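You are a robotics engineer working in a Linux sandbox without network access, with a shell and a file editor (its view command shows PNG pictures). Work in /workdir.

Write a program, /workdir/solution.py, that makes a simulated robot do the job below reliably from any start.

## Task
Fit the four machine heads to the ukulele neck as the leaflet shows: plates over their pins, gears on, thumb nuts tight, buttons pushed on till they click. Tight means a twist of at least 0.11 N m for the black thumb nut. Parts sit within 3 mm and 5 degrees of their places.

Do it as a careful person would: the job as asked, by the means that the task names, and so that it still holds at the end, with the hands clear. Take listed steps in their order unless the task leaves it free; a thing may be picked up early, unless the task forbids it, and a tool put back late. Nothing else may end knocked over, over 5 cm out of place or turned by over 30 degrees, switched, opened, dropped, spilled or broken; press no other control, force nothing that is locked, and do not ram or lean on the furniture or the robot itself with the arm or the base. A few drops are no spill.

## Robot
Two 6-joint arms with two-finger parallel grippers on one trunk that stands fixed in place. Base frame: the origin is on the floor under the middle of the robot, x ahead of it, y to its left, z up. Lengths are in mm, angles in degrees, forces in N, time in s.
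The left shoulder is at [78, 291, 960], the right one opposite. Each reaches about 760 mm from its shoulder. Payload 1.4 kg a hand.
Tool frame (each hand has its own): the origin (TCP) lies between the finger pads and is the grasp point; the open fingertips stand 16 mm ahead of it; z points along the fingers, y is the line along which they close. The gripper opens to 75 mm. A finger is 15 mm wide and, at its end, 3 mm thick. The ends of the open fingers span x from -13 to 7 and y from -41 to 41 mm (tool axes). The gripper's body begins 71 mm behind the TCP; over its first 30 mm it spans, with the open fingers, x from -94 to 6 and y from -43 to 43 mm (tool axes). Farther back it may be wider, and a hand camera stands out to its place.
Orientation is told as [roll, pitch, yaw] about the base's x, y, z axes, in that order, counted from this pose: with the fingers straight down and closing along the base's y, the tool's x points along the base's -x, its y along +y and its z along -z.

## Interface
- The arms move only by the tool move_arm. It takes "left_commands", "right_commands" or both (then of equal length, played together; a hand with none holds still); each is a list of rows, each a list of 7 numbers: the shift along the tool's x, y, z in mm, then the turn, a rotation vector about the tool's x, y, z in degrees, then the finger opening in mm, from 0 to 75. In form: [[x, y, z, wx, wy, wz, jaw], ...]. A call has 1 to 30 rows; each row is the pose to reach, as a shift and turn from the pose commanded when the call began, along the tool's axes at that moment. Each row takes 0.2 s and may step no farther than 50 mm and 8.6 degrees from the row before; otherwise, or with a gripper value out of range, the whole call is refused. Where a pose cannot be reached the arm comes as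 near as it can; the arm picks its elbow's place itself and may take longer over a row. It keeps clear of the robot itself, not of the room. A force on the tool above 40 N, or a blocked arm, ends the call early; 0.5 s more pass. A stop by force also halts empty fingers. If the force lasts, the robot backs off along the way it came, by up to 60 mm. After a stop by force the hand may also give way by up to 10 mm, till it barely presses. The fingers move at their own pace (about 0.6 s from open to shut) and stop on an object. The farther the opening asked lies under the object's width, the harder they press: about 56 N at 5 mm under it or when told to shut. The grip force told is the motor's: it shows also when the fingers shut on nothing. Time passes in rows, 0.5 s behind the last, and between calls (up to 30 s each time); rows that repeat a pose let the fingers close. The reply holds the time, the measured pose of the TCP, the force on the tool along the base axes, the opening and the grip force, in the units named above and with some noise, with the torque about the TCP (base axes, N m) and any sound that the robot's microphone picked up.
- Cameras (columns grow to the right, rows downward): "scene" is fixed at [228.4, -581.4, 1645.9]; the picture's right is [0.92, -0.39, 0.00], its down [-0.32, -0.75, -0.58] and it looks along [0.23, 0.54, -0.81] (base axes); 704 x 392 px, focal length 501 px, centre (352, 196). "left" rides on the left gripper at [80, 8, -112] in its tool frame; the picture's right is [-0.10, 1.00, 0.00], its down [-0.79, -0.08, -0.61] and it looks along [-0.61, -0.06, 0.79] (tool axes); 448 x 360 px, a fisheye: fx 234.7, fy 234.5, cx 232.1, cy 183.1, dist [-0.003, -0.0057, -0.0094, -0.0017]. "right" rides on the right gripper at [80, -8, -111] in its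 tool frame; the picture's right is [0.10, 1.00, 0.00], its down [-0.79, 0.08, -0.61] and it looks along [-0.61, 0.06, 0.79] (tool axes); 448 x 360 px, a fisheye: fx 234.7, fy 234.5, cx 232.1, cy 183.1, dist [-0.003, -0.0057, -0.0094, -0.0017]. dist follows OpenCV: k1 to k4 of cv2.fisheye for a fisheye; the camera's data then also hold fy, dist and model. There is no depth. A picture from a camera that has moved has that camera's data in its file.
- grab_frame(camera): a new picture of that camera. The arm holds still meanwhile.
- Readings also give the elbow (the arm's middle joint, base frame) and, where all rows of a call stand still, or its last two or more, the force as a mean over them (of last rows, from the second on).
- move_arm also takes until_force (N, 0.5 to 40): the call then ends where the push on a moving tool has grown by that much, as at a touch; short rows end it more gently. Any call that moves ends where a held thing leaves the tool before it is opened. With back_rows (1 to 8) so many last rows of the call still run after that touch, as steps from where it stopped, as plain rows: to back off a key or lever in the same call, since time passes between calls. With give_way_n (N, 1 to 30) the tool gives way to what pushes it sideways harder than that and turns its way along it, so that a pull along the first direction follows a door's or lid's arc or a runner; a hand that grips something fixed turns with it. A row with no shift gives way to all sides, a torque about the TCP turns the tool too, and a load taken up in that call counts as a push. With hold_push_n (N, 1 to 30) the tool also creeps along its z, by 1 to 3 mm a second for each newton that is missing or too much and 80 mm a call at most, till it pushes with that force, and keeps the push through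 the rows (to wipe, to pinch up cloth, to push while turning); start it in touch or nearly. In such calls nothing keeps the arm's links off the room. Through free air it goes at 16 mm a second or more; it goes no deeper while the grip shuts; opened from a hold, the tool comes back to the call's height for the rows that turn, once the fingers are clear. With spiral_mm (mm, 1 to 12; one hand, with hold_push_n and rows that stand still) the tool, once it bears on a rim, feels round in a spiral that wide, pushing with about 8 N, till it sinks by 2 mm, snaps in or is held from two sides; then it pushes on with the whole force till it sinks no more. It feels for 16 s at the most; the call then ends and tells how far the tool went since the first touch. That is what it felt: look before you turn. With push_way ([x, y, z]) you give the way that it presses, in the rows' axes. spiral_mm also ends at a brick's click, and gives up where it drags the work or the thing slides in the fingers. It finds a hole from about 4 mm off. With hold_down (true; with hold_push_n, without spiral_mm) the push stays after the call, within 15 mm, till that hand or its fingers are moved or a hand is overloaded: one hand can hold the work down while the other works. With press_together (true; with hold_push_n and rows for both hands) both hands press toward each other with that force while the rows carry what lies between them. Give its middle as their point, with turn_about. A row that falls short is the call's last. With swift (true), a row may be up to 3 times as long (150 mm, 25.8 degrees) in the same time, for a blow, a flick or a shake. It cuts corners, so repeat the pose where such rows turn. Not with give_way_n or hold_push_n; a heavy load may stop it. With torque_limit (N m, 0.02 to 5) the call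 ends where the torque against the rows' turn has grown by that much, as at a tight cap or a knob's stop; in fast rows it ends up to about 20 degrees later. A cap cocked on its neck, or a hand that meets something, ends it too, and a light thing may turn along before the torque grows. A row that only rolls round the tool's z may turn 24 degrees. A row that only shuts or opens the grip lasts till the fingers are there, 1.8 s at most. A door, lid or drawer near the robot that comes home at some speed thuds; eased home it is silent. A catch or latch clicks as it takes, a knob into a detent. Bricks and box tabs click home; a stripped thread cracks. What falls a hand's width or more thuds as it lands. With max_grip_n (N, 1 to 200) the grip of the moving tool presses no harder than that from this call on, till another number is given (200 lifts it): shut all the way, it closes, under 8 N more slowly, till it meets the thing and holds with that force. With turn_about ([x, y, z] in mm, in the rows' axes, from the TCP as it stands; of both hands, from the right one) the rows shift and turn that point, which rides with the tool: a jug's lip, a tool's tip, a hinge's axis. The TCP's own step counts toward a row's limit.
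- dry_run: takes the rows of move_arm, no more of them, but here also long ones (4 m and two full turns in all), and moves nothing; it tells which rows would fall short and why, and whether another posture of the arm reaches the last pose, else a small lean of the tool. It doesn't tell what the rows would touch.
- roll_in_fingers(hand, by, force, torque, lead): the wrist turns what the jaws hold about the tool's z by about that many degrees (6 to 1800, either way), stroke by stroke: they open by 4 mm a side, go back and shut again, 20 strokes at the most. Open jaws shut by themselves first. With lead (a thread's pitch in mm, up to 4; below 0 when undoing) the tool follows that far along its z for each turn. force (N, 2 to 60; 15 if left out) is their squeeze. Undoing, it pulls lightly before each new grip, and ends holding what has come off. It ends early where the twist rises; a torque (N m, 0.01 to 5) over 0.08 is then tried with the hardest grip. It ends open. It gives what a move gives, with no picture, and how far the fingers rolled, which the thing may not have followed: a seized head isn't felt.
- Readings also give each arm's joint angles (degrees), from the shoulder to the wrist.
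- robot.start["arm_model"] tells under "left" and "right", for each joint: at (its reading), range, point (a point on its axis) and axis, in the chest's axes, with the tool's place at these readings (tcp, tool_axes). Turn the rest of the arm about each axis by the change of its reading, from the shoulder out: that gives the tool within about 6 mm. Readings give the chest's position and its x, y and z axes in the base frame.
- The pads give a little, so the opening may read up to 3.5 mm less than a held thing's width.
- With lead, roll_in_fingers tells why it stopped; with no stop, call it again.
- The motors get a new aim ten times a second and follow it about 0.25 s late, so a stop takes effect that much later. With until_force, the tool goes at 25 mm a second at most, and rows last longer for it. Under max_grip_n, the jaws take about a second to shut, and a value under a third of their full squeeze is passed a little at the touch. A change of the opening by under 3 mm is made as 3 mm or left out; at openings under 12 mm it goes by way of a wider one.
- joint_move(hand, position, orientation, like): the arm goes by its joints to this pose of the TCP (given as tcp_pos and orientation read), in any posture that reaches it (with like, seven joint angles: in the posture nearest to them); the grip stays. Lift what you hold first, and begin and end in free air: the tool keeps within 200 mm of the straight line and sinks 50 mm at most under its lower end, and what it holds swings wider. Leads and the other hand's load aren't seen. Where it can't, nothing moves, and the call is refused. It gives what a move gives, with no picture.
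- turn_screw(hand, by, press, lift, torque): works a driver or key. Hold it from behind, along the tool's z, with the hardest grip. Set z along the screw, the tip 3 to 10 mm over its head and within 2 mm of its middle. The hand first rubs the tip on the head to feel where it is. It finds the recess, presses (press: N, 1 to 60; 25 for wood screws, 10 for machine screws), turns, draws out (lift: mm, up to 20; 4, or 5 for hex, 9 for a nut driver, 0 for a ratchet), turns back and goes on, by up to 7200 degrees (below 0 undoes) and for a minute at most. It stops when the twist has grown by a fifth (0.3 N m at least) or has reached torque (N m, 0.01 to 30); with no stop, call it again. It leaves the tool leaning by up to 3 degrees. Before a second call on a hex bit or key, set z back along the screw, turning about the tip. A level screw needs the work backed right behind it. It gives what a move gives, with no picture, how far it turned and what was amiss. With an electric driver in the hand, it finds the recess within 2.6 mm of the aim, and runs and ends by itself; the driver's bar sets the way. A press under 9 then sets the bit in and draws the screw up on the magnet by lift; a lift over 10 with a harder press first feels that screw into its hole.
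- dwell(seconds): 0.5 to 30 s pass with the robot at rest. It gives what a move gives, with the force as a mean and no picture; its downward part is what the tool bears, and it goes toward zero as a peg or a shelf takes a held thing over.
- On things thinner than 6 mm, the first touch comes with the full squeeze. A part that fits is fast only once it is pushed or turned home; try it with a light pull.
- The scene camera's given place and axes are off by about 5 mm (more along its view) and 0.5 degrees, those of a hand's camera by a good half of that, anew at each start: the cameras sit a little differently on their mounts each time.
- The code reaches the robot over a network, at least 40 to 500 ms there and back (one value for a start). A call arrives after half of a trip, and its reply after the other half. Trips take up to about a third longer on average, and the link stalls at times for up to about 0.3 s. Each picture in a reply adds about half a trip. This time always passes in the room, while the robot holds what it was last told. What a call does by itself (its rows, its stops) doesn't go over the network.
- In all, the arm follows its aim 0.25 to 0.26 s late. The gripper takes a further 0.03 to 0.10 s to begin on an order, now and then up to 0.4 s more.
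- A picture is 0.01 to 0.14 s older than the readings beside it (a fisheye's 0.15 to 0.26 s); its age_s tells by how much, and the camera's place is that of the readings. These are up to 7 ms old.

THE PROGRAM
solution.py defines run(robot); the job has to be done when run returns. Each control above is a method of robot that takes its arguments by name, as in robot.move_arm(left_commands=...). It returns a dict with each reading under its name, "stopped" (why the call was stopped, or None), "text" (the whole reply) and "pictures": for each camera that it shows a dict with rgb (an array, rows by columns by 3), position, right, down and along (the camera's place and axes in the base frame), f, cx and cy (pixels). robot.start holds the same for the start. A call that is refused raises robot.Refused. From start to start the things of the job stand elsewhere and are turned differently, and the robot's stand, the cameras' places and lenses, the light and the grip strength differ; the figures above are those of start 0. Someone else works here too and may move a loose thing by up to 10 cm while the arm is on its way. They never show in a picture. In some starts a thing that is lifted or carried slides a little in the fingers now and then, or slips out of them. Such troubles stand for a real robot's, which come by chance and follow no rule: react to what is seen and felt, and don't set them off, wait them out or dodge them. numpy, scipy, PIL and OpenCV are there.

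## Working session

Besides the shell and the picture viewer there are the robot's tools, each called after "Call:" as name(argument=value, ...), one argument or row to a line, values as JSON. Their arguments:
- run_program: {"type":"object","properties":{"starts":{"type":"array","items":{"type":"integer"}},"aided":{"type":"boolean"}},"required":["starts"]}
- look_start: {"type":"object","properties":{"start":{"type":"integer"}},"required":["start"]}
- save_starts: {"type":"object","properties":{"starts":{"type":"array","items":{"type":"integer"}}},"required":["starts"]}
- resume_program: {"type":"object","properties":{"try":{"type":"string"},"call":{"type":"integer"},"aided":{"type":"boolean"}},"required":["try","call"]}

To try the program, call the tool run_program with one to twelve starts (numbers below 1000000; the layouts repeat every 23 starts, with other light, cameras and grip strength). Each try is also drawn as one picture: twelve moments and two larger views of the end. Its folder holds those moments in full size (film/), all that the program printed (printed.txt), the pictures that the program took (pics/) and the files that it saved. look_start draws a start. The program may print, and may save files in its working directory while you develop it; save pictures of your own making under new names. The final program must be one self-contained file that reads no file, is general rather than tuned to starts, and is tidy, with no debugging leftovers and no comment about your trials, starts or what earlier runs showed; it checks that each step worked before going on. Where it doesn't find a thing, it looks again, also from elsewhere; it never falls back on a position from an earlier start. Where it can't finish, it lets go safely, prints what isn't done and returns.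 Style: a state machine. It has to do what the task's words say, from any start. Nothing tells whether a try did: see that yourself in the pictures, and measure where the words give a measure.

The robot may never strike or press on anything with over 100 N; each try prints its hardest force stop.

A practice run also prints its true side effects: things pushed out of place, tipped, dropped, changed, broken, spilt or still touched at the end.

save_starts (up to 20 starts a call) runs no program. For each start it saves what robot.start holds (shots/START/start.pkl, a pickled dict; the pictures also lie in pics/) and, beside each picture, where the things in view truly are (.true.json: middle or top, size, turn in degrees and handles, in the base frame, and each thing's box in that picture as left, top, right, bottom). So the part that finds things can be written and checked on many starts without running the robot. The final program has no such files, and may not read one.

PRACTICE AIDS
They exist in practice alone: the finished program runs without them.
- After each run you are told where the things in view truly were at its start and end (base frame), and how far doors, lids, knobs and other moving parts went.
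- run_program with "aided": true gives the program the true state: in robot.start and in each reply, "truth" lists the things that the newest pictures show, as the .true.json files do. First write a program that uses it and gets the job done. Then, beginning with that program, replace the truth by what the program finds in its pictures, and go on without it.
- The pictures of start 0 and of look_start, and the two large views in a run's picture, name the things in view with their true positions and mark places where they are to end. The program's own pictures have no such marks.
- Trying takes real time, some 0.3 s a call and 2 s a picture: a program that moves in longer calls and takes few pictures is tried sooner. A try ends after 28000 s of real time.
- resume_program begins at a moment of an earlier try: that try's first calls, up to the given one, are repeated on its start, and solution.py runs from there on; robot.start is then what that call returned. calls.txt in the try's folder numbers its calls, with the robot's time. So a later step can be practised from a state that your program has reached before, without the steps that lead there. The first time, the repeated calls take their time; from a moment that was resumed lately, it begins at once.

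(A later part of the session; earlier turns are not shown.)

```bash
cd /workdir && cat dev/src/80_grasp.py dev/src/82_slide.py
```

```text
# ------------------------------------------------------------------------------------- grasps

@dataclass(frozen=True)
class Kind:
    """How a kind of part is held, and where it ends in the frame of its seat."""
    name: str
    pinch: tuple  # where the pads take it, and the height of their lowest corner
    top: tuple  # where a fingertip can slide it
    width: float
    opening: float
    is_round: bool
    home: tuple
    entry: tuple  # from its home to where the fitting begins
    leeway: tuple = ()  # how far aside, high and turned it may seem when it sits well
    threaded: float = 0  # a height over its home at which its hole is surely round the post
    rest: float = 0  # how high over its home it comes to rest

    @property
    def turns(self):
        """The headings, told from its x axis, from which the fingers can take it."""
        return np.arange(0, 360, 15.0 if self.is_round else 180.0)


KINDS = {
    "plate": Kind("machine head plate", (0, SHAFT_Y, PLATE_THICKNESS), (0, 5, PLATE_THICKNESS), 8, 18, False,
                  (0, 0, 0), (0, 0, 22), (2.5, 2, 4.5), 13),
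    "gear": Kind("brass gear", (0, 0, 2), (0, 0, 8), 24, 38, True,
                 (0, 0, PLATE_THICKNESS), (0, 0, 20), (2.5, 4.5, 6), 11),
    "nut": Kind("thumb nut", (0, 0, 2), (0, 0, 10), 18, 32, True,
                (0, 0, PLATE_THICKNESS + 8), (0, 0, 11), (2.5, 2, 6), 6, 6.2),
    "button": Kind("tuning button", (-1, 0, 0), (0, 0, 9), 27.5, 41, False,
                   (-43.5, SHAFT_Y, SHAFT_Z - 4.5), (-15, 0, 0)),
}
TIPPED_KINDS = {"gear": replace(KINDS["gear"], pinch=(0, 0, 9), top=(0, 0, 24.4), is_round=False),
                "nut": replace(KINDS["nut"], pinch=(0, 0, 6), top=(0, 0, 18.2), is_round=False)}
TILTS = np.arange(-30, 46, 5.0)
HEADINGS = np.arange(0, 360, 15.0)
HOVER = 35


def traits(part):
    return (TIPPED_KINDS if part.is_tipped else KINDS)[part.kind]


def grip_pose(place, heading, tilt):
    """The hand with its pads over a place and their lowest corner at its height."""
    pinch = np.stack(np.broadcast_arrays(np.interp(tilt, (0, 45), (-0.8, 2)), 0, 12), -1)
    pose = hand_pose(place, heading, tilt, pinch)
    pose[..., 2, 3] += np.asarray(place)[..., 2] - carry(pose, TOES)[..., 2].min(-1)
    return pose


def canted_pose(place, heading, tilt, cant, beyond):
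    """Like grip_pose, with one finger lower than the other and the pads some way beyond the place."""
    shift = np.stack(np.broadcast_arrays(beyond, 0, 0.15 * np.abs(cant)), -1)
    return frame(place) @ spin(2, heading) @ frame(shift) @ spin(0, cant) @ grip_pose((0, 0, 0), 0, tilt)


@dataclass
class Grasp:
    """An arm, with the hand's heading told from the part's x axis, its tilt and its opening, and more for tight corners."""
    arm: Arm
    turn: float
    tilt: float
    opening: float
    cant: float = 0
    beyond: float = 0

    def pose(self, part):
        return canted_pose(carry(part.pose, traits(part).pinch), yaw_of(part.pose) + self.turn, self.tilt, self.cant, self.beyond)


def awkwardness(shop, arm, ways, opening, skip=None, coming=(), least=1):
    """What speaks against each way, a list of the hand's poses; infinite where it leaves less than the least room."""
    q = arm.model.joints_for(np.array(ways))
    spare = arm.linkage.spare(q).min(0)
    cost = np.full(spare.shape, np.inf)
    fit = spare > 4.5
    if fit.any():
        room = shop.clearance(arm, q[:, fit], opening, skip, True, coming).min(0)
        tightness = 20 / np.clip(room, 1, 15) + 5 * np.maximum(1 - room, 0)
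        cost[fit] = np.where(room > least, tightness + 20 / np.minimum(spare[fit] - 3, 25), np.inf)
    return cost


def grasp_costs(shop, part, poses, entry=(0, 0, 0), finished=False):
    """The costs of holding a part at these poses, over arm, pose, turn and tilt.

    They can be told for the neck as it is, or as finished as it may be when the part's turn comes."""
    kind, coming = traits(part), ("plate", part.kind) * finished
    hands = grip_pose(carry(poses, kind.pinch)[:, None, None], (yaw_of(poses)[:, None] + kind.turns)[..., None], TILTS)
    taste = np.abs(TILTS - 8) / 12
    if poses[:, 2, 3].min(initial=np.inf) < shop.neck.pose[2, 3] - 20:
        ways = [hands, raised(hands, HOVER), raised(hands, NECK_HEIGHT + SHAFT_Z)]
        taste = taste + np.where(shop.is_roofed(part, poses, coming), np.inf, 0)[:, None, None]
    else:
        before = frame(poses[:, :3, :3] @ np.array(entry, float))[:, None, None] @ hands
        ways = [hands, raised(before, HOVER if entry[2] == 0 else 10)] + [before] * bool(entry[0])
        taste = taste + 2.5 * sum(shop.crowding(hands, gap, part) for gap in (kind.width, kind.opening - 3))
    return np.array([awkwardness(shop, arm, ways, kind.opening, part, coming) + taste for arm in shop.arms])


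def taking_costs(shop, part, finished=False):
    """Like grasp_costs where the part lies, and dearer where something would hide it from the camera."""
    kind, costs = traits(part), grasp_costs(shop, part, part.pose[None], finished=finished)
    hands = grip_pose(carry(part.pose, kind.pinch), (yaw_of(part.pose) + kind.turns)[:, None], TILTS)
    eyes, top = (raised(hands, 25) @ shop.arms[0].model.mount)[..., None, :3, 3], carry(part.pose, kind.top)
    rays = top + (eyes - top) * np.linspace(0.15, 0.7, 8)[:, None]
    return costs + 10 * (np.minimum(shop.distances(rays), shop.from_neck(rays)).min(-1) < 3)


def free_spots(shop, part):
    """Bare places on the bench, well apart, where a part can be set down."""
    heights = shop.heights
    room = heights.spread(heights.bare).ravel()
    for other in shop.parts:
        if other is not part and other.parent is shop.bench:
            room = np.minimum(room, np.linalg.norm(heights.cells - other.middle[:2], axis=1) - other.shape.radius)
    room = np.minimum(room, shop.beside_neck(np.c_[heights.cells, np.zeros(len(room))]) - 15)
    reach = np.array([np.linalg.norm(heights.cells - arm.linkage.foot[:2], axis=1) for arm in shop.arms])
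    merit = np.minimum(room, part.shape.radius + 25) - 0.08 * np.abs(reach - 390).min(0) - 0.03 * reach.max(0)
    merit[room < part.shape.radius + 6] = -np.inf
    spots = []
    while len(spots) < 10 and np.isfinite(merit.max()):
        spots.append(heights.cells[merit.argmax()])
        merit[np.linalg.norm(heights.cells - spots[-1], axis=1) < 55] = -np.inf
    return np.array(spots).reshape(-1, 2)


def spot_poses(shop, part, spots, options):
    """The part's poses for options of (the spot's number, yaw)."""
    centres = np.c_[spots[options[:, 0].astype(int)], np.full(len(options), shop.bench.pose[2, 3])]
    return frame(centres) @ spin(2, options[:, 1]) @ flat(*-part.shape.middle[:2])


@dataclass
class Plan:
    """How to take a part, and the level pose to bring it to: its home, a stop on the bench, or None for any bare spot."""
    grasp: Grasp
    goal: np.ndarray
    direct: bool
    cost: float
    taking: float


def plan_move(shop, part, home, whim=0, stops=True, aside=False):
    """The cheapest grasp that gets a part home, if need be by setting it down and taking it anew.

    A whim varies the choice, so that what has failed isn't tried in just the same way. A part that
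    is moved aside goes only as far as a stop that the finished neck will leave free."""
    kind = traits(part)

    def by_hold(costs):
        """A round part is held alike from every heading."""
        return costs.min(2, keepdims=True) if kind.is_round else costs

    taking = taking_costs(shop, part)
    taking += whim * shop.random.uniform(0, 1, taking.shape)
    fitting = grasp_costs(shop, part, home[None], kind.entry)
    goals, ending, onward = home[None], fitting, np.array([np.inf if aside else 0])
    if stops and np.isfinite(taking.min()) and (taking + by_hold(fitting) + onward).min() > 16:
        spots = free_spots(shop, part)
        poses = spot_poses(shop, part, spots, grid(np.arange(len(spots)), [0] if kind.is_round else HEADINGS))
        resting = grasp_costs(shop, part, poses, finished=aside)
        holds, rest = by_hold(resting), np.minimum(by_hold(fitting), 50 if aside else np.inf)
        for _ in range(2):
            after = (holds + rest).min((0, 2, 3)) + 4
            rest = np.minimum(rest, (holds + after[:, None, None]).min(1, keepdims=True, initial=np.inf))
        goals, ending, onward = np.concatenate([goals, poses]), np.concatenate([fitting, resting], 1), np.append(onward, after)
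    total = taking + by_hold(ending) + onward[:, None, None]
    side, goal, turn, tilt = np.unravel_index(total.argmin(), total.shape)
    swivel = kind.turns[ending[side, goal, :, tilt].argmin()] - kind.turns[turn] if kind.is_round else 0
    grasp = Grasp(shop.arms[side], kind.turns[turn], TILTS[tilt], kind.opening)
    return Plan(grasp, goals[goal] @ spin(2, swivel), goal == 0, total.min(), taking[side, 0, turn, tilt])


def plan_nip(shop, part):
    """The best way to take a round part out of a corner with the edges of the pads."""
    kind, nips = traits(part), []
    options = grid(np.arange(0, 360, 7.5), np.arange(-30, 53, 4), span(10, 5), (-9, -6, -3, 0, 4, 7))
    hands = canted_pose(carry(part.pose, kind.pinch), yaw_of(part.pose) + options[:, 0], *options.T[1:])
    taste = np.abs(options[:, 1] - 8) / 12 + (options[:, 2] / 6) ** 2 + (options[:, 3] / 4) ** 2 + 4
    for arm in shop.arms:
        costs = awkwardness(shop, arm, [hands, raised(hands, 17), raised(hands, HOVER)], kind.width + 10, part) + taste
        turn, tilt, cant, beyond = options[costs.argmin()]
        nips.append(Plan(Grasp(arm, turn, tilt, kind.width + 10, cant, beyond), None, False, costs.min(), costs.min()))
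    return min(nips, key=lambda nip: nip.cost)


# --------------------------------------------------------------- sliding parts out of corners

TOEHOLD = 6.3  # how far beside the middle of a part's top a fingertip may press


@dataclass
class Slide:
    """An arm's pose with a fingertip on a part's top, that point of the tool, where it presses, and the way to go."""
    arm: Arm = None
    hand: np.ndarray = None
    toe: np.ndarray = None
    aside: np.ndarray = None
    shift: np.ndarray = None
    cost: float = np.inf


def top_of(part):
    return carry(part.pose, traits(part).top)


def pokes(arm, place):
    """The shut hand in all manner of attitudes with its lowest corner at a place, and those corners."""
    options = grid(np.arange(-50, 71, 4), span(45, 9), span(108, 18))
    hands = spin(2, bearing(place - arm.linkage.foot)) @ spin(1, 180 - options[:, 0]) @ spin(0, options[:, 1]) @ spin(2, options[:, 2])
    toes = SHUT_TOES[carry(hands, SHUT_TOES)[..., 2].argmin(1)]
    return frame(place) @ hands @ frame(-toes), toes


def toehold_costs(part, aside, shifts):
    """What speaks against pressing a part there for each shift. A nut tips unless it is pressed behind its hole."""
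    if part.shape is SHAPES["nut"]:
        return 1.5 * (TOEHOLD + unit(shifts) @ aside) if aside.any() else np.full(len(shifts), 14.0)
    return np.full(len(shifts), np.linalg.norm(aside) * (5 if part.is_tipped else 0.6))


def free_shifts(shop, part):
    """Shifts along the bench by which a part meets nothing and ends on bare wood."""
    angles, lengths = np.radians(HEADINGS), np.arange(10, 201, 10)
    shifts = np.c_[np.cos(angles), np.sin(angles), 0 * angles][:, None] * lengths[:, None]
    points = np.concatenate([np.zeros((len(angles), 1, 3)), shifts], 1)[:, :, None] + carry(part.pose, part.shape.dots)
    local = carry(inverse(shop.neck.pose), points)
    room = np.minimum(shop.distances(points), box_distance(local[..., :2], (-30, -400), (30, 90)))
    for other in shop.parts:
        if other is not part and other.parent is shop.bench and other.trust > 0.4:
            local = carry(inverse(other.pose), points)[..., :2]
            room = np.minimum(room, box_distance(local, other.shape.corners.min(0)[:2], other.shape.corners.max(0)[:2]))
    room = room.min(-1)
    free = np.cumprod(room[:, 1:] > np.minimum(room[:, :1] - 1, 5), axis=1) > 0
    free &= shop.heights.at(shop.heights.spread(shop.heights.bare), part.middle + shifts) > part.shape.radius
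    return shifts[free & np.isin(lengths, (30, 50, 70, 100, 130, 160, 200))]


def plan_slide(shop, part):
    """The best way to slide a part, with a fingertip on its top, to where a hand can take it. The finger may graze."""
    def hindrance(arm, ways):
        return awkwardness(shop, arm, ways + [raised(ways[-1], 20)], 0, part, least=-3)

    shifts, best = free_shifts(shop, part), Slide()
    if not len(shifts):
        return best
    onward = np.linalg.norm(shifts, axis=1) / 25 + np.max(
        [grasp_costs(shop, part, frame(shifts * share) @ part.pose, finished=True).min((0, 2, 3)) for share in (0.8, 1)], axis=0)
    toeholds = [(aside, onward + toehold_costs(part, aside, shifts)) for aside in np.pad(circle(TOEHOLD, 8), ((1, 0), (0, 1)))]
    for (aside, after), arm in itertools.product(sorted(toeholds, key=lambda toehold: toehold[1].min()), shop.arms):
        if after.min() + 5 > best.cost:
            break
        hands, toes = pokes(arm, top_of(part) + aside)
        first = hindrance(arm, [hands]) + (180 - lean_of(hands)) / 15
        kept = np.argsort(first)[:min(np.isfinite(first).sum(), 40)]
        for number in np.argsort(after)[:20]:
            if len(kept) and 1.5 * first.min() + after[number] < best.cost:
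                ways = [frame(shifts[number] * share) @ hands[kept] for share in np.linspace(0, 1, 6)]
                cost = hindrance(arm, ways) + first[kept] + after[number]
                if cost.min() < best.cost:
                    best = Slide(arm, hands[kept[cost.argmin()]], toes[kept[cost.argmin()]], aside, shifts[number], cost.min())
    return best


def drag(shop, part, plan, shift):
    """Put the fingertip on the part and draw it along."""
    arm, place = plan.arm, top_of(part) + plan.aside
    hand = frame(place - carry(plan.hand, plan.toe)) @ plan.hand
    for height in (8, 3):
        arm.glide(raised(hand, height), plan.toe)
    arm.glide(hand, plan.toe, 3 * DOWN)
    toe = carry(inverse(part.pose) @ arm.pose, plan.toe)
    note("poke", toe, plan.aside, arm.force)  # dev
    missed = toe[2] < traits(part).top[2] - 6
    if not missed:
        place, shares = carry(arm.pose, plan.toe), np.linspace(0, 1, int(np.linalg.norm(shift) / 5) + 2)
        q = arm.model.joints_for(frame(np.outer(shares, shift)) @ hand)
        arm.play([row + arm.strain(row, plan.toe, 3.5 * DOWN + 1.2 * unit(shift)) for row in q])
        moved = (carry(arm.pose, plan.toe) - place) * (1, 1, 0)
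        note("slid", moved, shift, arm.force)  # dev
        lay(shop, part, frame(moved) @ part.pose, 2)
        arm.move([arm.model.q])
    arm.lift(22)
    if missed:
        raise Missing(f"the fingertip finds no {KINDS[part.kind].name}")


def slide(shop, part, plan):
    """Slide a part in strides, looking after each whether it has come along."""
    goal, stride, shape = part.middle + plan.shift, 35 if part.kind == "nut" else 70, part.shape
    for _ in range(int(np.linalg.norm(plan.shift) / stride) + 3):
        left = (goal - part.middle) * (1, 1, 0)
        if np.linalg.norm(left) < 10 or part.shape is not shape or unit(left) @ unit(plan.shift) < 0.7:
            break
        drag(shop, part, plan, unit(left) * min(np.linalg.norm(left), stride))
        view, part.is_shy = shop.look(plan.arm), False
        if shop.shows(view, part) and not confirm(shop, view, part, 3):
            raise Missing(f"the {KINDS[part.kind].name} has not come along")


def wanted_room(shop, button, homes, most):
    """How far the leaflet should go back for a hand to bring the buttons to their homes."""
    local, costs = shop.leaflet.local, []
    for distance in np.unique(np.clip((0, 20, 32, 42), 0, max(most, 0))):
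        shop.leaflet.local = local @ flat(distance, 0)
        cost = grasp_costs(shop, button, homes, KINDS["button"].entry).min((0, 2, 3)).max()
        costs.append((min(cost, 60) + 6 * (distance > 0) + distance / 10, distance))
    shop.leaflet.local = local
    return min(costs)[1]


def plan_push(shop, distance):
    """The arm and its pose with the shut fingers on the leaflet, as squarely on its middle as may be."""
    options, way = grid(span(40, 20), (70, 100, 130), span(60, 15), (25, 38, 50)), shop.leaflet.pose[:3, 0]
    places = carry(shop.leaflet.pose @ spin(1, 30), np.c_[np.zeros(len(options)), options[:, :2]])
    hands = hand_pose(places, bearing(way) + options[:, 2], options[:, 3])
    costs = []
    for arm in shop.arms:
        q = arm.model.joints_for(frame(np.outer((-25, distance + 25), way))[:, None] @ hands)
        spare, room = arm.linkage.spare(q).min(0), shop.clearance(arm, q[0], 0)
        taste = (np.abs(options - (0, 100, 0, 38)) / (10, 30, 20, 12)).sum(1)
        costs.append(np.where((spare > 3) & (room > 15), taste + 20 / np.clip(spare, 3, 25), np.inf))
    if not np.isfinite(np.min(costs)):
        raise Trouble("no hand gets at the leaflet")
    side, option = np.unravel_index(np.argmin(costs), np.shape(costs))
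    note("PUSH AT", side, options[option], distance)  # dev
    return shop.arms[side], hands[option]


def push_leaflet(shop, arm, hand, distance):
    """Push the leaflet back a little."""
    leaflet = shop.leaflet
    place, way = carry(hand, TIP), leaflet.pose[:3, 0]
    before = frame(-20 * way - 15 * DOWN) @ hand
    shop.park(shop.other(arm))
    shop.travel(arm, before, 0)
    shop.look(arm)
    for depth in np.arange(-10, distance + 25, 5):
        arm.glide(frame(depth * way) @ hand)
        moved = (carry(arm.pose, TIP) - place) @ way
        note("LEAF", depth, moved, arm.force)  # dev
        if moved > distance - 4 or np.linalg.norm(arm.force) > 9:
            break
    leaflet.put(shop.bench, leaflet.seen_from(shop.bench) @ flat(max(moved, 0), 0), [3, 3, 0, 0, 0, 1.5])
    arm.glide(before, step=8)
    shop.measure(shop.look(arm), leaflet, 0.4)
    note("LEAFLET", twist_of(leaflet.seen_from(shop.neck)))  # dev
```

```bash
cd /workdir && cat dev/src/85_skills.py dev/src/86_stock.py
```

```text
# ------------------------------------------------------------------------------------- skills

DOWN = np.array([0.0, 0.0, -1.0])
ON_BENCH = np.array([3, 3, 0, 0, 0, 8.0])
ON_HEADSTOCK = np.array([1.2, 1.2, 0.8, 3, 3, 5])
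AS_TAKEN = np.array([0.8, 0.4, 0.4, 0.8, 0.8, 1.5])
IN_HAND = {"plate": np.array([2.5, 1, 2.5, 5, 8, 5]), "gear": np.array([2.5, 1, 2.5, 3, 8, 0]),
           "nut": np.array([2.5, 1, 2.5, 1, 2.5, 0]), "button": np.array([2.5, 1, 2.5, 3, 8, 5])}
ON_SEAT = np.array([0.4, 0.4, 0.3, 0.5, 0.5, 1.5])
ON_PIN = np.array([0.5, 0.5, 0.2, 0.2, 0.2, 2.5])
OFF_SEAT = np.array([2, 2, 5, 5, 5, 5.0])


class Missing(Trouble):
    """A part is not where it was last seen."""


def slack_of(part, slack):
    """An upright round part's turn about its own axis doesn't show."""
    return slack * (1, 1, 1, 1, 1, not traits(part).is_round)


def lying_doubt(shop, part):
    return slack_of(part, ON_BENCH if shop.on_bench(part) else ON_HEADSTOCK)


def lay(shop, part, pose, doubt):
    """From now on the part lies near this pose: flat on the bench, or as it has fallen on the headstock."""
    part.parent, part.local = shop.bench, inverse(shop.bench.pose) @ pose
    if not shop.on_headstock(carry(pose, part.shape.middle)):
        part.local = flat(*part.local[:2, 3], 0, yaw_of(part.local))
    shop.belief.reset(part, np.zeros(6))
    shop.belief.loosen(part, doubt * lying_doubt(shop, part))


def hand_for(arm, pose):
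    """The hand's pose that gives its part this pose."""
    return pose @ inverse(arm.held.seen_from(arm.model))


def touch_down(shop, arm, pose, level):
    """Lower the fingers' ends on to something at a level over the bench, and learn the hand's height."""
    toe = TOES[carry(pose, TOES)[:, 2].argmin()]
    for _ in range(3):
        arm.glide(pose, toe, 2.5 * DOWN)
        if arm.model.pose_at(arm.aimed_joints)[2, 3] < arm.pose[2, 3] - 1.5 or arm.force[2] > 1.5:
            break
        pose = raised(pose, -3)
    above = carry(arm.pose, toe)[2] - shop.bench.pose[2, 3] - level
    if above > 4.5:
        raise Trouble("the fingers came down on top of something")
    shop.note_touch(arm.model, toe, shop.bench, level)


def pick(shop, part, grasp):
    arm, kind, lies_low = grasp.arm, traits(part), shop.on_bench(part)
    height = max(part.shape.corners[:, 2].max() + 3, 15)
    arm.move([arm.model.joints_for(raised(grasp.pose(part), height - kind.pinch[2]))], kind.opening, settle=True)
    view = shop.look(arm)
    seen = lies_low and shop.measure(view, part, slack=lying_doubt(shop, part)) or shop.measure(view, part, 0.25)
    if not seen and shop.shows(view, part) and not part.is_shy:
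        raise Missing(f"the {kind.name} has gone")
    if lies_low:
        level = PLATE_THICKNESS * (part.kind == "plate")
        touch_down(shop, arm, raised(grasp.pose(part), level - kind.pinch[2]), level)
    arm.glide(grasp.pose(part))
    note("pick off", twist_of(inverse(grasp.pose(part)) @ arm.pose))  # dev
    arm.set_jaw(kind.width + 4, kind.width - 1, 0, 0, 0)
    note("gap", arm.gap, arm.reply[arm.side + "_finger_force"])  # dev
    if not -4 < arm.gap - kind.width < 2.5:
        raise Trouble(f"the fingers did not close on the {kind.name}")
    take_over(arm, part, grasp.turn)


def take_over(arm, part, turn):
    """The part is in the fingers: they have centred it and turned it square."""
    kind, hand = traits(part), arm.pose
    pinch = carry(part.pose, kind.pinch)
    pinch -= hand[:3, 1] * ((pinch - hand[:3, 3]) @ hand[:3, 1])
    heading = np.degrees(np.arctan2(-hand[0, 1], hand[1, 1]))
    pose = flat(*pinch, heading - (0 if kind.is_round else turn)) @ frame(-np.array(kind.pinch))
    arm.held, arm.hold = part, inverse(hand) @ pose
    part.put(arm.model, arm.hold, slack_of(part, AS_TAKEN))


def lift_off(shop, arm):
    """Lift the held part, slanting away from the neck if it lies close beside it."""
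    shifts, part = np.pad(circle(10), ((0, 0), (0, 1))), arm.held
    room = shop.beside_neck(carry(part.pose, part.shape.dots) + shifts[:, None]).min(1)
    away = shifts[room.argmax()] * (room.max() < 16 and not shop.on_headstock(part.middle))
    arm.move([arm.model.joints_for(arm.within_reach(frame(away - rise * DOWN) @ arm.pose)) for rise in (15, HOVER)], step=12)


def check_hold(shop, arm):
    """Look at the held part, and at the neck if it shows. Returns the view."""
    part = arm.held
    if not holds(arm):
        raise Missing(f"the {KINDS[part.kind].name} has slipped out")
    view = shop.look(arm)
    if part.kind == "plate":
        shop.measure(view, part, 0.4, 10, IN_HAND[part.kind])
    else:
        # Gloss and round flanks mislead every picture alike, so these must not add up against how the part was taken.
        part.put(arm.model, arm.hold, slack_of(part, AS_TAKEN))
        if not shop.measure(view, part, 0.55 if part.kind == "button" else 0.4, 10) and shop.measure(view, part, 0.78, 10, IN_HAND[part.kind]):
            arm.hold = part.seen_from(arm.model)
    return view


def holds(arm):
    return arm.held is not None and arm.gap > KINDS[arm.held.kind].width - 5


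def let_go(shop, arm, parent, opening):
    part, arm.held = arm.held, None
    if part is not None:
        part.hand_over(parent)
    q = arm.model.q
    arm.play([q] * 5, [arm.jaw, arm.jaw, opening, opening, opening], max_grip_n=200)
    arm.lift(18)


def set_down(shop, arm, goal):
    """Lay the held part on the bench."""
    part = arm.held
    shop.travel(arm, hand_for(arm, raised(goal, 25)))
    check_hold(shop, arm)
    arm.glide(hand_for(arm, goal), carry(part.seen_from(arm.model), traits(part).pinch), 3 * DOWN, step=4)
    note("set down at", part.seen_from(shop.bench)[2, 3], arm.force)  # dev
    let_go(shop, arm, shop.bench, traits(part).opening)
    doubt, part.shape = 2 if part.is_tipped else 0.5, SHAPES[part.kind]
    lay(shop, part, part.pose, doubt)


def offset(shop, part, home):
    """The part's twist from its home, which is told in the neck's frame."""
    return twist_of(inverse(home) @ part.seen_from(shop.neck))


def line_up(shop, arm, goal):
    """Bring the held part to a pose in the neck's frame, looking and correcting."""
    for attempt in range(4):
        view = check_hold(shop, arm)
        off = offset(shop, arm.held, goal)
        note("line up", off)  # dev
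        if view.anchored and attempt and np.linalg.norm(off[:3]) < 1.8:
            return
        hand = hand_for(arm, shop.neck.pose @ goal)
        if np.linalg.norm(off[3:]) > 15 or arm.linkage.spare(arm.model.joints_for(hand)) < 1:
            raise Trouble("the part has shifted too far in the fingers")
        arm.glide(hand)


def lower(shop, arm, home, height, force=0, aside=(0, 0)):
    """Bring the held part to a height over its home and press. Returns the height that it gets to."""
    point = arm.held.seen_from(arm.model)[:3, 3]
    arm.glide(hand_for(arm, shop.neck.pose @ flat(*aside, height) @ home), point, force * DOWN)
    note("lower", height, force, offset(shop, arm.held, home), arm.force)  # dev
    return offset(shop, arm.held, home)[2]


def ring(count, radius):
    """Places to try, the first in the middle, then ever farther out."""
    turns = np.arange(count)
    return radius * np.sqrt(turns / (count - 1))[:, None] * np.c_[np.cos(2.4 * turns), np.sin(2.4 * turns)]


def thread(shop, arm, home):
    """Get the held part's hole over the tip of its post, lifting off and looking again where it misses."""
    kind = KINDS[arm.held.kind]
    for attempt, aside in enumerate(ring(7, 2.5)):
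        if kind.rest:
            caught = feel_post(shop, arm, home, aside, (-1) ** attempt)
        else:
            caught = lower(shop, arm, home, kind.threaded, 0, aside) < kind.threaded + 2.5
        if caught:
            return
        lower(shop, arm, home, kind.entry[2] - 1)
        check_hold(shop, arm)
    raise Trouble(f"the {kind.name} misses its post")


def feel_post(shop, arm, home, aside, way):
    """A nut takes in no more than the post's point. Whether it rests lower at a place than with its face on the post."""
    kind, beside = KINDS["nut"], 5.5 * way * unit((inverse(shop.neck.pose) @ arm.pose)[:2, 1])
    lower(shop, arm, home, kind.entry[2], 0, beside)
    top = lower(shop, arm, home, kind.threaded + 1, 3, beside)
    lower(shop, arm, home, max(top + 2.5, kind.entry[2] - 2), 0, aside)
    return 0.8 < top - lower(shop, arm, home, top - 1.8, 3, aside) < 4.5


def work_down(shop, arm, home, height, attempt, lean=6, press=2.0, drag=2.5):
    """Coax the held part past what it has caught on at a height."""
    angle = 2.4 * attempt
    way = arm.pose[:3, 1] * np.cos(angle) + np.cross(arm.pose[:3, 1], DOWN) * np.sin(angle)
    goal = hand_for(arm, shop.neck.pose @ raised(home, height))
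    arm.coax(goal, arm.held.seen_from(arm.model)[:3, 3], press * DOWN, drag * way, lean, True)
    note("coax", attempt, offset(shop, arm.held, home), arm.force)  # dev
    return offset(shop, arm.held, home)[2]


def sink(shop, arm, home):
    """Get the held part past the shoulder of its post and down to its home."""
    kind = KINDS[arm.held.kind]
    shoulder = SHOULDER - kind.home[2]
    height = lower(shop, arm, home, shoulder - 3.5)
    for attempt in range(6):
        if height < shoulder - 2:
            return lower(shop, arm, home, 0, 3)
        height = work_down(shop, arm, home, shoulder - 1, attempt)
    raise Trouble(f"the {kind.name} does not go down its post")


def draw_off(shop, arm, home):
    """Draw the held part back the way it went on. False if it is fast."""
    entry = np.array(KINDS[arm.held.kind].entry)
    way = (shop.neck.pose @ home)[:3, :3] @ unit(entry)
    for _ in range(2):
        left = np.linalg.norm(entry) + 4 - offset(shop, arm.held, home)[:3] @ unit(entry)
        if left < 4:
            return True
        arm.glide(arm.within_reach(frame(left * way) @ arm.pose), arm.held.seen_from(arm.model)[:3, 3])
    return offset(shop, arm.held, home)[:3] @ unit(entry) > np.linalg.norm(entry) - 4


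def sits_well(shop, part, home):
    off = offset(shop, part, home)
    note("AFTER", part.kind, off)  # dev
    errors = np.linalg.norm(off[:2]), off[2] - KINDS[part.kind].rest, np.linalg.norm(slack_of(part, off)[3:])
    return np.less(errors, KINDS[part.kind].leeway).all()


def inspect(shop, arm, part, home):
    """Whether a part that was let go at its home sits there, as seen from here or else from elsewhere."""
    for attempt in range(3):
        if attempt:
            poses, _ = viewpoints(shop, arm, carry(shop.neck.pose @ home, (0, 0, 0)), (150, 180), 95)
            if len(poses):
                shop.travel(arm, poses[shop.random.integers(len(poses))], 50)
        part.put(shop.neck, raised(home, KINDS[part.kind].rest), slack_of(part, ON_SEAT))
        view, support = shop.look(arm), 0.65 if part.kind == "nut" else 0.55
        if view.anchored and shop.measure(view, part, support, slack=slack_of(part, OFF_SEAT)) and sits_well(shop, part, home):
            return True
    return False


# ------------------------------------------------------------------------------- keeping stock

LIKELY = 0.55  # the trust above which a find is taken for a part


def adopt(shop, part, find, doubt):
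    part.kind, part.shape = find.kind, find.shape
    lay(shop, part, find.pose, doubt)


def take_stock(shop, views, kinds, centre, reach):
    """Note the parts that the views show round a place. Returns the likely ones among them."""
    found = []
    for find in detect(shop, views, kinds, centre, reach):
        part = shop.part_at(find.middle, find.kind)
        if part is None:
            part = Thing(shop.belief, find.kind, find.shape, shop.bench, np.eye(4), np.zeros(6))
            shop.parts.append(part)
        elif part.parent is not shop.bench or (part.kind != find.kind and part.trust > find.support):
            continue
        part.trust = find.support
        adopt(shop, part, find, 1)
        found.append(part)
    shop.heights.leave_out(shop.loose(KINDS, 0.6))
    return [part for part in found if part.trust > LIKELY]


def look_round(shop, kinds, centre, reach, enough):
    """Take new views round a place, with one arm and then the other, until they show enough."""
    cells = bench_cells(shop)
    cells = cells[np.linalg.norm(cells[:, :2] - centre[:2], axis=1) < reach]
    wanted, views, found = np.full(len(cells), 3.0), [], []
    for arm in shop.nearest_first(centre):
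        shop.park(shop.other(arm))
        if shop.beside_neck(centre) < 40:
            views += orbit(shop, arm, (150, 190), 95, 3)
        views += cover(shop, arm, cells, wanted, 2 + reach // 150, shop.random.uniform(110, 190))
        found = take_stock(shop, views, kinds, centre, reach)
        note("FOUND", *[(part.kind, round(float(part.trust), 2), *part.middle[:2].round().tolist()) for part in found])  # dev
        if enough(found):
            break
    return found


def look_all_over(shop, kinds, enough):
    """Look first where the headstock hides the bench, then over all of it. Returns whether that has shown enough."""
    return any(enough(look_round(shop, kinds, shop.neck.pose[:3, 3], reach, enough)) for reach in (150, 480))


def newly_found(shop, kind, place):
    """Look round a place for parts of a kind that were not known."""
    known = shop.loose([kind])

    def new(found):
        return [part for part in found if part not in known]

    return new(look_round(shop, [kind], place, 150, new))


def confirm(shop, view, part, doubt=1):
    """Make sure from close by that a part lies where it is thought to, which way up, and how it is turned."""
    if not shop.shows(view, part):
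        return part.is_shy
    if not shop.on_bench(part):
        return shop.measure(view, part, 0.4) or part.is_shy
    seen = shop.measure(view, part, slack=doubt * lying_doubt(shop, part))
    find = appraise(shop, [view], part.kind, part.pose[:3, 3])
    note("confirm", part.kind, find.support, find.snugness, twist_of(inverse(part.pose) @ find.pose), find.shape is part.shape)  # dev
    turned = not traits(part).is_round and abs(wrap(yaw_of(find.pose) - yaw_of(part.pose))) > 15
    if (turned or find.shape is not part.shape) and find.support > 0.7:
        adopt(shop, part, find, 0.5)
    return find.support > (0.35 * (part.kind != "gear") if seen else 0.6) or part.is_shy


def resting_place(shop, arm):
    """A pose on a bare spot of the bench to which the hand can bring what it holds.

    A part that was taken on its side is leaned so far that it falls flat."""
    part = arm.held
    spots = free_spots(shop, part)
    options = grid(np.arange(len(spots)), HEADINGS, (-55, -42, 42, 55) if part.is_tipped else [0])
    middle = frame(part.shape.middle)
    poses = spot_poses(shop, part, spots, options) @ middle @ spin(1, options[:, 2]) @ inverse(middle)
    poses[:, 2, 3] += shop.bench.pose[2, 3] - carry(poses, part.shape.corners)[..., 2].min(-1)
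    hands = hand_for(arm, poses)
    cost = awkwardness(shop, arm, [hands, raised(hands, HOVER)], traits(part).opening, part)
    if not np.isfinite(cost.min(initial=np.inf)):
        raise Trouble("there is no place to lay the part down")
    return poses[(cost + np.linalg.norm(twist_of(inverse(arm.pose) @ hands), axis=1) / 100 - np.abs(options[:, 2]) / 5).argmin()]
```

```bash
cd /workdir && cat dev/src/87_nut.py dev/src/88_button.py dev/src/60_arm.py
```

```text
# ---------------------------------------------------------------------------- turning the nuts

class NutTurner:
    """Turns a thumb nut with the fingers, stroke by stroke, sweeping just over the worm."""

    STEP, OPENING, PITCH = 12, 27, 1.0
    LIGHT_GRIP = 24  # slips on the nut before it can harm the thread
    SEATED_TWIST, TIGHT_TWIST = 0.11, 0.25  # as read, with the wrist's friction in them

    def __init__(self, shop, nut, plate, seat):
        self.shop, self.nut, self.plate, self.seat = shop, nut, plate, seat
        self.turned = self.pauses = 0
        self.arm, self.tilt, self.arc = self.best_arc()
        note("ARC", self.arm.side, self.tilt, self.arc[[0, -1]])  # dev

    @property
    def height(self):
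        """How high over its home the nut is."""
        return self.nut.seen_from(self.shop.neck)[2, 3] - KINDS["nut"].home[2]

    @property
    def skew(self):
        """How far from its place the plate would carry its button."""
        return np.linalg.norm(button_home(self.shop, self.plate)[:3, 3] - carry(self.seat, KINDS["button"].home))

    def hands(self, headings, tilt, rise=0):
        level = 14 + 0.6 * np.clip(self.height, 0, 5) + rise
        return grip_pose(carry(self.shop.neck.pose @ self.seat, (0, 0, level)), headings, tilt)

    def best_arc(self):
        """The arm, the tilt and the headings, clockwise, for long strokes with an upright hand."""
        headings = np.arange(204, -205, -self.STEP)
        hands = self.hands(headings, TILTS[:, None])
        arcs = []
        for arm in self.shop.arms:
            good = awkwardness(self.shop, arm, [hands, raised(hands, 25)], self.OPENING, self.nut) < 8
            for tilt, row in zip(TILTS, good):
                for first, last in np.flatnonzero(np.diff(np.r_[0, row, 0])).reshape(-1, 2):
                    trim = max(last - first - 15, 0) // 2
                    arc = headings[first + trim:last - trim]
                    if len(arc) > 3:
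                        arcs.append((np.log(len(arc) - 2) - (tilt / 30) ** 2, arm, tilt, arc))
        if not arcs:
            raise Trouble("no hand can turn the nut")
        return max(arcs, key=lambda arc: arc[0])[1:]

    def postures(self, headings, rise=0, press=0):
        q = self.arm.model.joints_for(self.hands(headings, self.tilt, rise))
        return q + np.array([self.arm.strain(row, TIP, press * DOWN) for row in q])

    def arrive(self):
        """See the nut from both ends of the arc, which also teaches the arm's errors along it."""
        self.shop.park(self.shop.other(self.arm))
        for heading in self.arc[[-1, 0]]:
            self.shop.travel(self.arm, self.hands(heading, self.tilt, 24), self.OPENING)
            self.sight()

    def sight(self):
        """Measure the nut, and the plate, which has some play on its pin until the nut holds it."""
        view = self.shop.look(self.arm)
        self.shop.measure(view, self.nut, 0.55)
        self.plate.put(self.shop.neck, self.seat, ON_PIN)
        self.shop.measure(view, self.plate)
        note("HEIGHT", self.height, self.turned, "skew", self.skew, offset(self.shop, self.plate, self.seat))  # dev

    def straddle(self):
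        """Have the open fingers either side of the nut, at the arc's beginning."""
        goal = self.hands(self.arc[0], self.tilt)
        for _ in range(3):
            off = carry(self.arm.pose, TIP) - carry(goal, TIP)
            note("straddle", off)  # dev
            if np.linalg.norm(off[:2]) < 2.5 and abs(off[2]) < 1.8:
                return
            self.arm.glide(goal)

    def stroke(self, grip):
        """Turn through the arc and come back open. Returns the twist at its end."""
        self.straddle()
        arm = self.arm
        rows = [arm.aimed_joints] * 5 + list(self.postures(self.arc[1:], press=1.5))
        slipped = arm.send(rows, 0, max_grip_n=grip, swift=True)
        twist, gap = arm.torque[2], arm.gap
        note("STROKE", "gap", gap, slipped, arm.force, arm.torque, arm.model.lag[5], arm.reply.get("heard"))  # dev
        self.go_back()
        if not slipped and abs(gap - KINDS["nut"].width) > 4:
            raise Missing("the thumb nut is not between the fingers")
        return np.inf if slipped else twist

    def reckon(self, angle):
        """The nut has turned by about this angle and gone down its thread with it."""
        self.nut.local = raised(self.nut.local, -self.PITCH * angle / 360)
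        self.shop.belief.loosen(self.nut, [0, 0, 0.6, 0, 0, 0])

    def go_back(self):
        arm = self.arm
        now = np.linalg.norm(self.postures(self.arc) - arm.model.q, axis=1).argmin()
        back = self.postures(np.linspace(self.arc[now], self.arc[0], now * 3 // 4 + 2), rise=4)
        rows = [arm.model.q] * 3 + list(back) + arm.rocked(self.postures(self.arc[:1]), count=7)
        arm.play(rows, self.OPENING, max_grip_n=200, swift=True)

    def back_off(self):
        """Undo a nut that has caught askew by about a turn."""
        for strokes in (360 // abs(self.arc[0] - self.arc[-1]) + 1, 0):
            self.arc = self.arc[::-1]
            self.go_back()
            for _ in range(strokes):
                self.stroke(200)

    def run_down(self):
        """Turn until the nut bears on the gear. False if the plate has to be set straight before that."""
        sweep, early = self.arc[0] - self.arc[-1], 0
        while self.turned < 4500:
            if self.height < 2.2 and self.skew > 2 and self.pauses < 2:
                self.pauses += 1
                return False
            stiff = self.stroke(self.LIGHT_GRIP) > self.SEATED_TWIST
            self.turned += sweep
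            self.reckon(0 if stiff else sweep)
            if stiff or self.turned // sweep % 2 == 0:
                self.sight()
            if self.height < (1.5 if stiff or self.turned > 3200 else -1.2):
                return True
            early = early + 1 if stiff and self.height > 3 else 0
            if early == 3:
                self.back_off()
        raise Trouble("the thumb nut does not run down")

    def tighten(self):
        """Turn with the full grip by a few degrees at a time until the twist is felt twice running."""
        self.straddle()
        arm, felt = self.arm, 0
        arm.set_jaw(20, 0, 0, 0)
        for q in self.postures(np.arange(self.arc[0], self.arc[-1], -3), press=1):
            if felt == 2 or arm.send([q]) or abs(arm.gap - KINDS["nut"].width) > 4.5:
                break
            felt = felt + 1 if arm.torque[2] > self.TIGHT_TWIST else 0
            note("TIGHTEN", arm.torque, arm.gap, arm.model.lag[5], arm.reply.get("heard"))  # dev
        if felt < 2:
            self.go_back()
        else:
            let_go(self.shop, arm, None, self.OPENING)
        return felt == 2


def plan_straightening(shop, seat):
    """The arm and its pose with the fingers round the place where a plate's shaft should be."""
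    pose = shop.neck.pose @ seat
    hands = grip_pose(carry(pose, (SHAFT_END + 6.5, SHAFT_Y, SHAFT_Z - 4)), yaw_of(pose) + np.array([[0], [180]]), TILTS)
    costs = np.array([awkwardness(shop, arm, [hands, raised(hands, HOVER)], KINDS["plate"].opening) for arm in shop.arms])
    side, turn, tilt = np.unravel_index((costs + np.abs(TILTS - 8) / 12).argmin(), costs.shape)
    return shop.arms[side] if np.isfinite(costs.min()) else None, hands[turn, tilt]


def straighten(shop, arm, hand):
    """Pinch a shaft, which turns its plate square."""
    local, opening = inverse(shop.neck.pose) @ hand, KINDS["plate"].opening
    shop.park(shop.other(arm))
    shop.travel(arm, raised(hand, 25), opening)
    for _ in range(2):
        shop.look(arm)
        arm.glide(shop.neck.pose @ local)
    note("straighten off", twist_of(inverse(shop.neck.pose @ local) @ arm.pose))  # dev
    arm.set_jaw(8, 0, 0, 0)
    note("shaft gap", arm.gap)  # dev
    let_go(shop, arm, None, opening)


# ------------------------------------------------------------------------ pushing the buttons on

class ButtonPusher:
    """Finds the shaft with the held button's socket and pushes the button home."""

    MOUTH = -9.3  # how far from its home the button meets the shaft's end
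    PUSHES = (13, 18, 24)

    def __init__(self, shop, arm, plate):
        self.shop, self.arm, self.plate, self.button = shop, arm, plate, arm.held

    @property
    def home(self):
        return button_home(self.shop, self.plate)

    @property
    def off(self):
        return offset(self.shop, self.button, self.home)

    @property
    def socket(self):
        return carry(self.button.seen_from(self.arm.model), (13.5, 0, 4.5))

    def along(self, force):
        return force * (self.shop.neck.pose @ self.home)[:3, 0]

    def hand(self, depth):
        return hand_for(self.arm, self.shop.neck.pose @ self.home @ flat(depth, 0))

    def go(self, depth, force=0):
        self.arm.glide(self.hand(depth), self.socket, self.along(force))
        note("BUTTON", depth, force, self.off, self.arm.force)  # dev
        return self.off

    def sight(self):
        self.shop.measure(check_hold(self.shop, self.arm), self.plate)
        note("SHAFT", twist_of(self.plate.seen_from(self.shop.neck)), self.off)  # dev

    def slant(self, attempt):
        """The way to tip the button, which changes from try to try, and as much lean as the arm allows."""
        axes = (self.shop.neck.pose @ self.home)[:3, :3]
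        corners = np.roll(grid([0], (0.6, -0.6), (0.8, -0.8)), -attempt, axis=0) @ axes.T
        for lean, tipping in itertools.product((7, 4, 0), corners):
            hands = np.array([leaned(self.hand(self.MOUTH + depth), self.socket, axes[:, 0], tipping, lean) for depth in (-4, 8)])
            if self.arm.linkage.spare(self.arm.model.joints_for(hands)).min() > 1.5:
                return tipping, lean
        raise Trouble("the shaft is beyond the arm's reach")

    def offer(self, attempt):
        """Set the socket askew on a corner of the shaft's end and coax it on."""
        arm, ahead = self.arm, self.along(1)
        tipping, lean = self.slant(attempt)

        def beside(depth):
            return frame(-1.4 * tipping) @ self.hand(depth)

        arm.glide(leaned(beside(self.MOUTH - 4), self.socket, ahead, tipping, lean), self.socket)
        for depth in self.MOUTH + np.array([4, 8]):
            arm.glide(leaned(beside(depth), self.socket, ahead, tipping, lean), self.socket)
            lag = ahead @ (carry(beside(depth), self.socket) - carry(arm.pose, self.socket))
            note("askew", lean, depth, lag, arm.force)  # dev
            if lag > 2:
                break
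        arm.coax(beside(depth - lag + 1.5), self.socket, 1.2 * ahead, 1.2 * tipping, lean, False)
        note("OFFER", attempt, self.off, arm.force)  # dev
        return self.off[0] > self.MOUTH + 2.5 and np.abs(self.off[1:3]).max() < 4 and self.is_captive()

    def is_captive(self):
        """Whether the shaft keeps the button from following the hand sideways."""
        hand, axes, places = self.arm.pose, (self.shop.neck.pose @ self.home)[:3, :3], []
        for way in (1, -1):
            self.arm.glide(frame(axes @ (1, 5 * way, 3 * way)) @ hand, self.socket)
            places.append(self.off[1:3])
        note("captive", places[0] - places[1])  # dev
        return np.linalg.norm(places[0] - places[1]) < 5

    def withdraw(self):
        """Back straight off the shaft, or away from beside it."""
        arm = self.arm
        arm.glide(frame(self.along(self.MOUTH - 6 - self.off[0])) @ arm.pose, self.socket)

    def enter(self):
        for attempt in range(8):
            self.sight()
            if self.offer(attempt):
                return
            self.withdraw()
        raise Trouble("the button's socket does not find the shaft")

    def push(self):
        """Push in ever harder pulses until it clicks; without a click, try it with a light pull."""
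        arm = self.arm
        self.go(-2, 2)
        for force in self.PUSHES:
            q = arm.model.joints_for(self.hand(self.off[0]))
            strain = arm.strain(q, self.socket, self.along(force))
            rising = np.linspace(0, 1, int(np.abs(strain).max() / 5) + 3)
            rows = list(q + np.outer(np.r_[rising, 1, 1, 1, rising[:0:-1], 2 / force], strain))
            arm.send(arm.between(rows[:1]) + rows[1:])
            note("PUSH", force, self.off, arm.reply.get("heard"), arm.reply["stopped"])  # dev
            if any(sound in str(arm.reply.get("heard")) for sound in ("snap", "click")):
                return
        depth = self.off[0]
        if self.go(depth - 3, -2.5)[0] < depth - 3:
            raise Trouble("the button has not clicked")


def button_home(shop, plate):
    seat = plate.seen_from(shop.neck)
    return flat(*seat[:2, 3], 0, yaw_of(seat)) @ frame(KINDS["button"].home)


# -------------------------------------------------------------------------------------- motion

class Trouble(Exception):
    """A step did not go as meant."""


class Arm:
    """Sends one arm along joint postures and keeps track of the pose it was last told."""

    STEP_MM, STEP_DEGREES = 36, 6
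    STIFFNESS = np.array([80, 80, 80, 10, 10, 10])  # N m per radian

    def __init__(self, robot, belief, side):
        self.robot, self.side = robot, side
        self.model = ArmModel(belief, robot.start, side)
        self.linkage = self.model.linkage
        self.reply = robot.start
        self.aim, self.settled = self.model.read, 0
        self.jaw = min(self.gap, 75)
        self.held = self.hold = None

    @property
    def gap(self):
        return self.reply[self.side + "_finger_gap"]

    @property
    def force(self):
        return np.array(self.reply.get(self.side + "_mean force", self.reply[self.side + "_force"]))

    @property
    def torque(self):
        return np.array(self.reply[self.side + "_wrist_torque"])

    @property
    def pose(self):
        return self.model.pose

    @property
    def aimed_joints(self):
        return self.linkage.joints(self.aim)

    def send(self, postures, jaws=None, **options):
        """Play one row per posture. Returns why the robot ended early, if it did."""
        poses = self.linkage.pose(np.clip(postures, self.linkage.limits[:, 0] + 1, self.linkage.limits[:, 1] - 1))
        jaws = np.broadcast_to(self.jaw if jaws is None else jaws, len(poses))
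        while len(poses):
            twists = twist_of(inverse(self.aim) @ poses[:30])
            steps = np.linalg.norm(np.diff(twists, axis=0, prepend=0).reshape(-1, 2, 3), axis=2)
            allowed = (steps < np.array([49, 8.5]) * (1 + 2 * options.get("swift", 0))).all(1)
            count = int(np.cumprod(allowed & (np.linalg.norm(twists[:, 3:], axis=1) < 175)).sum())
            if count == 0:
                poses, jaws = np.r_[[self.aim @ twisted(twists[0] / 2)], poses], np.r_[jaws[0], jaws]
                continue
            rows = np.c_[twists[:count], np.clip(jaws[:count], 0, 75)].tolist()
            try:
                self.reply = self.robot.move_arm(**{self.side + "_commands": rows}, **options)
            except self.robot.Refused as refusal:
                return str(refusal)
            ended = self.reply["stopped"] or next((key for key in self.reply if "out of reach" in key), None)
            self.aim, self.jaw = read_pose(self.reply, self.side) if ended else poses[count - 1], jaws[count - 1]
            self.model.note(self.reply, self.aim)
            if ended:
                self.settled = 0
                return ended
            poses, jaws = poses[count:], jaws[count:]
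        return None

    def between(self, postures, step=STEP_MM):
        """Rows from the present aim through these postures."""
        rows = [self.aimed_joints]
        for goal in postures:
            if self.linkage.spare(goal) < -1:
                raise Trouble(f"the {self.side} arm does not reach there")
            poses = self.linkage.pose(np.linspace(rows[-1], goal, 13))
            twists = twist_of(inverse(poses[:-1]) @ poses[1:]) * 12
            need = max(np.linalg.norm(twists[:, :3], axis=1).max() / step,
                       np.linalg.norm(twists[:, 3:], axis=1).max() / self.STEP_DEGREES)
            rows += list(np.linspace(rows[-1], goal, int(need) + 2)[1:])
        return rows[1:]

    def strain(self, q, point, force, torque=(0, 0, 0)):
        """How far beyond a posture to aim for a point of the tool to exert a force and a torque (N m)."""
        load = np.r_[np.degrees(force) / 1000, torque] @ self.linkage.jacobian(q, point)
        return np.degrees(load / self.STIFFNESS) * (1 + self.model.BENDING)

    def rocked(self, rows, point=TIP, count=9):
        """The rows with a rocking about a point of the tool that dies away at the last of them.

        It moves every joint beyond its friction, which so leaves the joints where they are aimed."""
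        slope = self.linkage.jacobian(rows[0], point)
        turn = np.r_[0, 0, 0, carry(spin(2, rows[-1][0]), (0.95, 0.85, 0.5))]
        swing = np.linalg.solve(slope.T @ slope + 0.01 * np.eye(6), slope.T @ turn)
        rows = list(rows) + [rows[-1]] * count
        return [row + swing * min(left / count, 1) * (-1) ** left for left, row in zip(range(len(rows))[::-1], rows)]

    def play(self, rows, jaws=None, **options):
        ended = self.send(rows, jaws, **options)
        if ended:
            raise Trouble(f"the {self.side} arm ended early: {ended}")

    def move(self, postures, jaw=None, settle=False, step=STEP_MM):
        """Go through free air."""
        rows = self.between(postures, step)
        self.play(rows + (self.rocked(rows[-1:]) if settle else []), jaw)
        if settle:
            self.settled += 1
            self.aim = self.aim @ twisted(twist_of(inverse(self.aim) @ self.model.read) / min(self.settled, 10))

    def glide(self, goal, point=TIP, force=(0, 0, 0), torque=(0, 0, 0), step=3):
        """Go a short way to a true pose and press there with a point of the tool."""
        q = self.model.joints_for(goal)
        rows = self.between([q], step)
        if np.any(force) or np.any(torque):
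            rows += list(q + np.outer((0, 0, 0.3, 0.6, 1), self.strain(q, point, force, torque)))
        self.play(self.rocked(rows, point))

    def within_reach(self, pose):
        """The pose, leaned toward or away from the shoulder as little as the joints need."""
        tip, leans = carry(pose, TIP), span(24, 2)
        pivot = flat(*tip, bearing(tip - self.linkage.foot))
        poses = pivot @ spin(1, leans) @ inverse(pivot) @ pose
        return poses[np.argmax(np.minimum(self.linkage.spare(self.model.joints_for(poses)), 2) - np.abs(leans) / 100)]

    def lift(self, height, step=6):
        self.glide(self.within_reach(raised(self.pose, height)), step=step)

    def coax(self, goal, point, press, drag, lean, captive):
        """Work a hole over the peg on whose end its rim has caught.

        One side of the rim leans ahead, dips past the end and is drawn against the peg's flank. That
        centres the hole, which is then righted. A captive hole is first pushed to the other side."""
        marks = [(0, 0, 0, 0.5), (4, 1, -0.8, 1)] if captive else [(0, 1, 0, 0), (3, 1, 0, 1)]
        marks = np.array(marks + [(10, 1, 1, 1), (12, 1, 1, 1), (17, 0, 0.5, 1), (19, 0, 0, 1)])
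        leans, drags, presses = (np.interp(np.arange(20), marks[:, 0], column) for column in marks.T[1:])
        q = self.model.joints_for(leaned(goal, point, press, drag, lean * leans))
        q += [self.strain(row, point, a * drag + b * press) for row, a, b in zip(q, drags, presses)]
        self.play(self.rocked(self.between(q[:1], 6) + list(q[1:]), point))

    def set_jaw(self, *openings):
        self.play([self.aimed_joints] * len(openings), openings)
```

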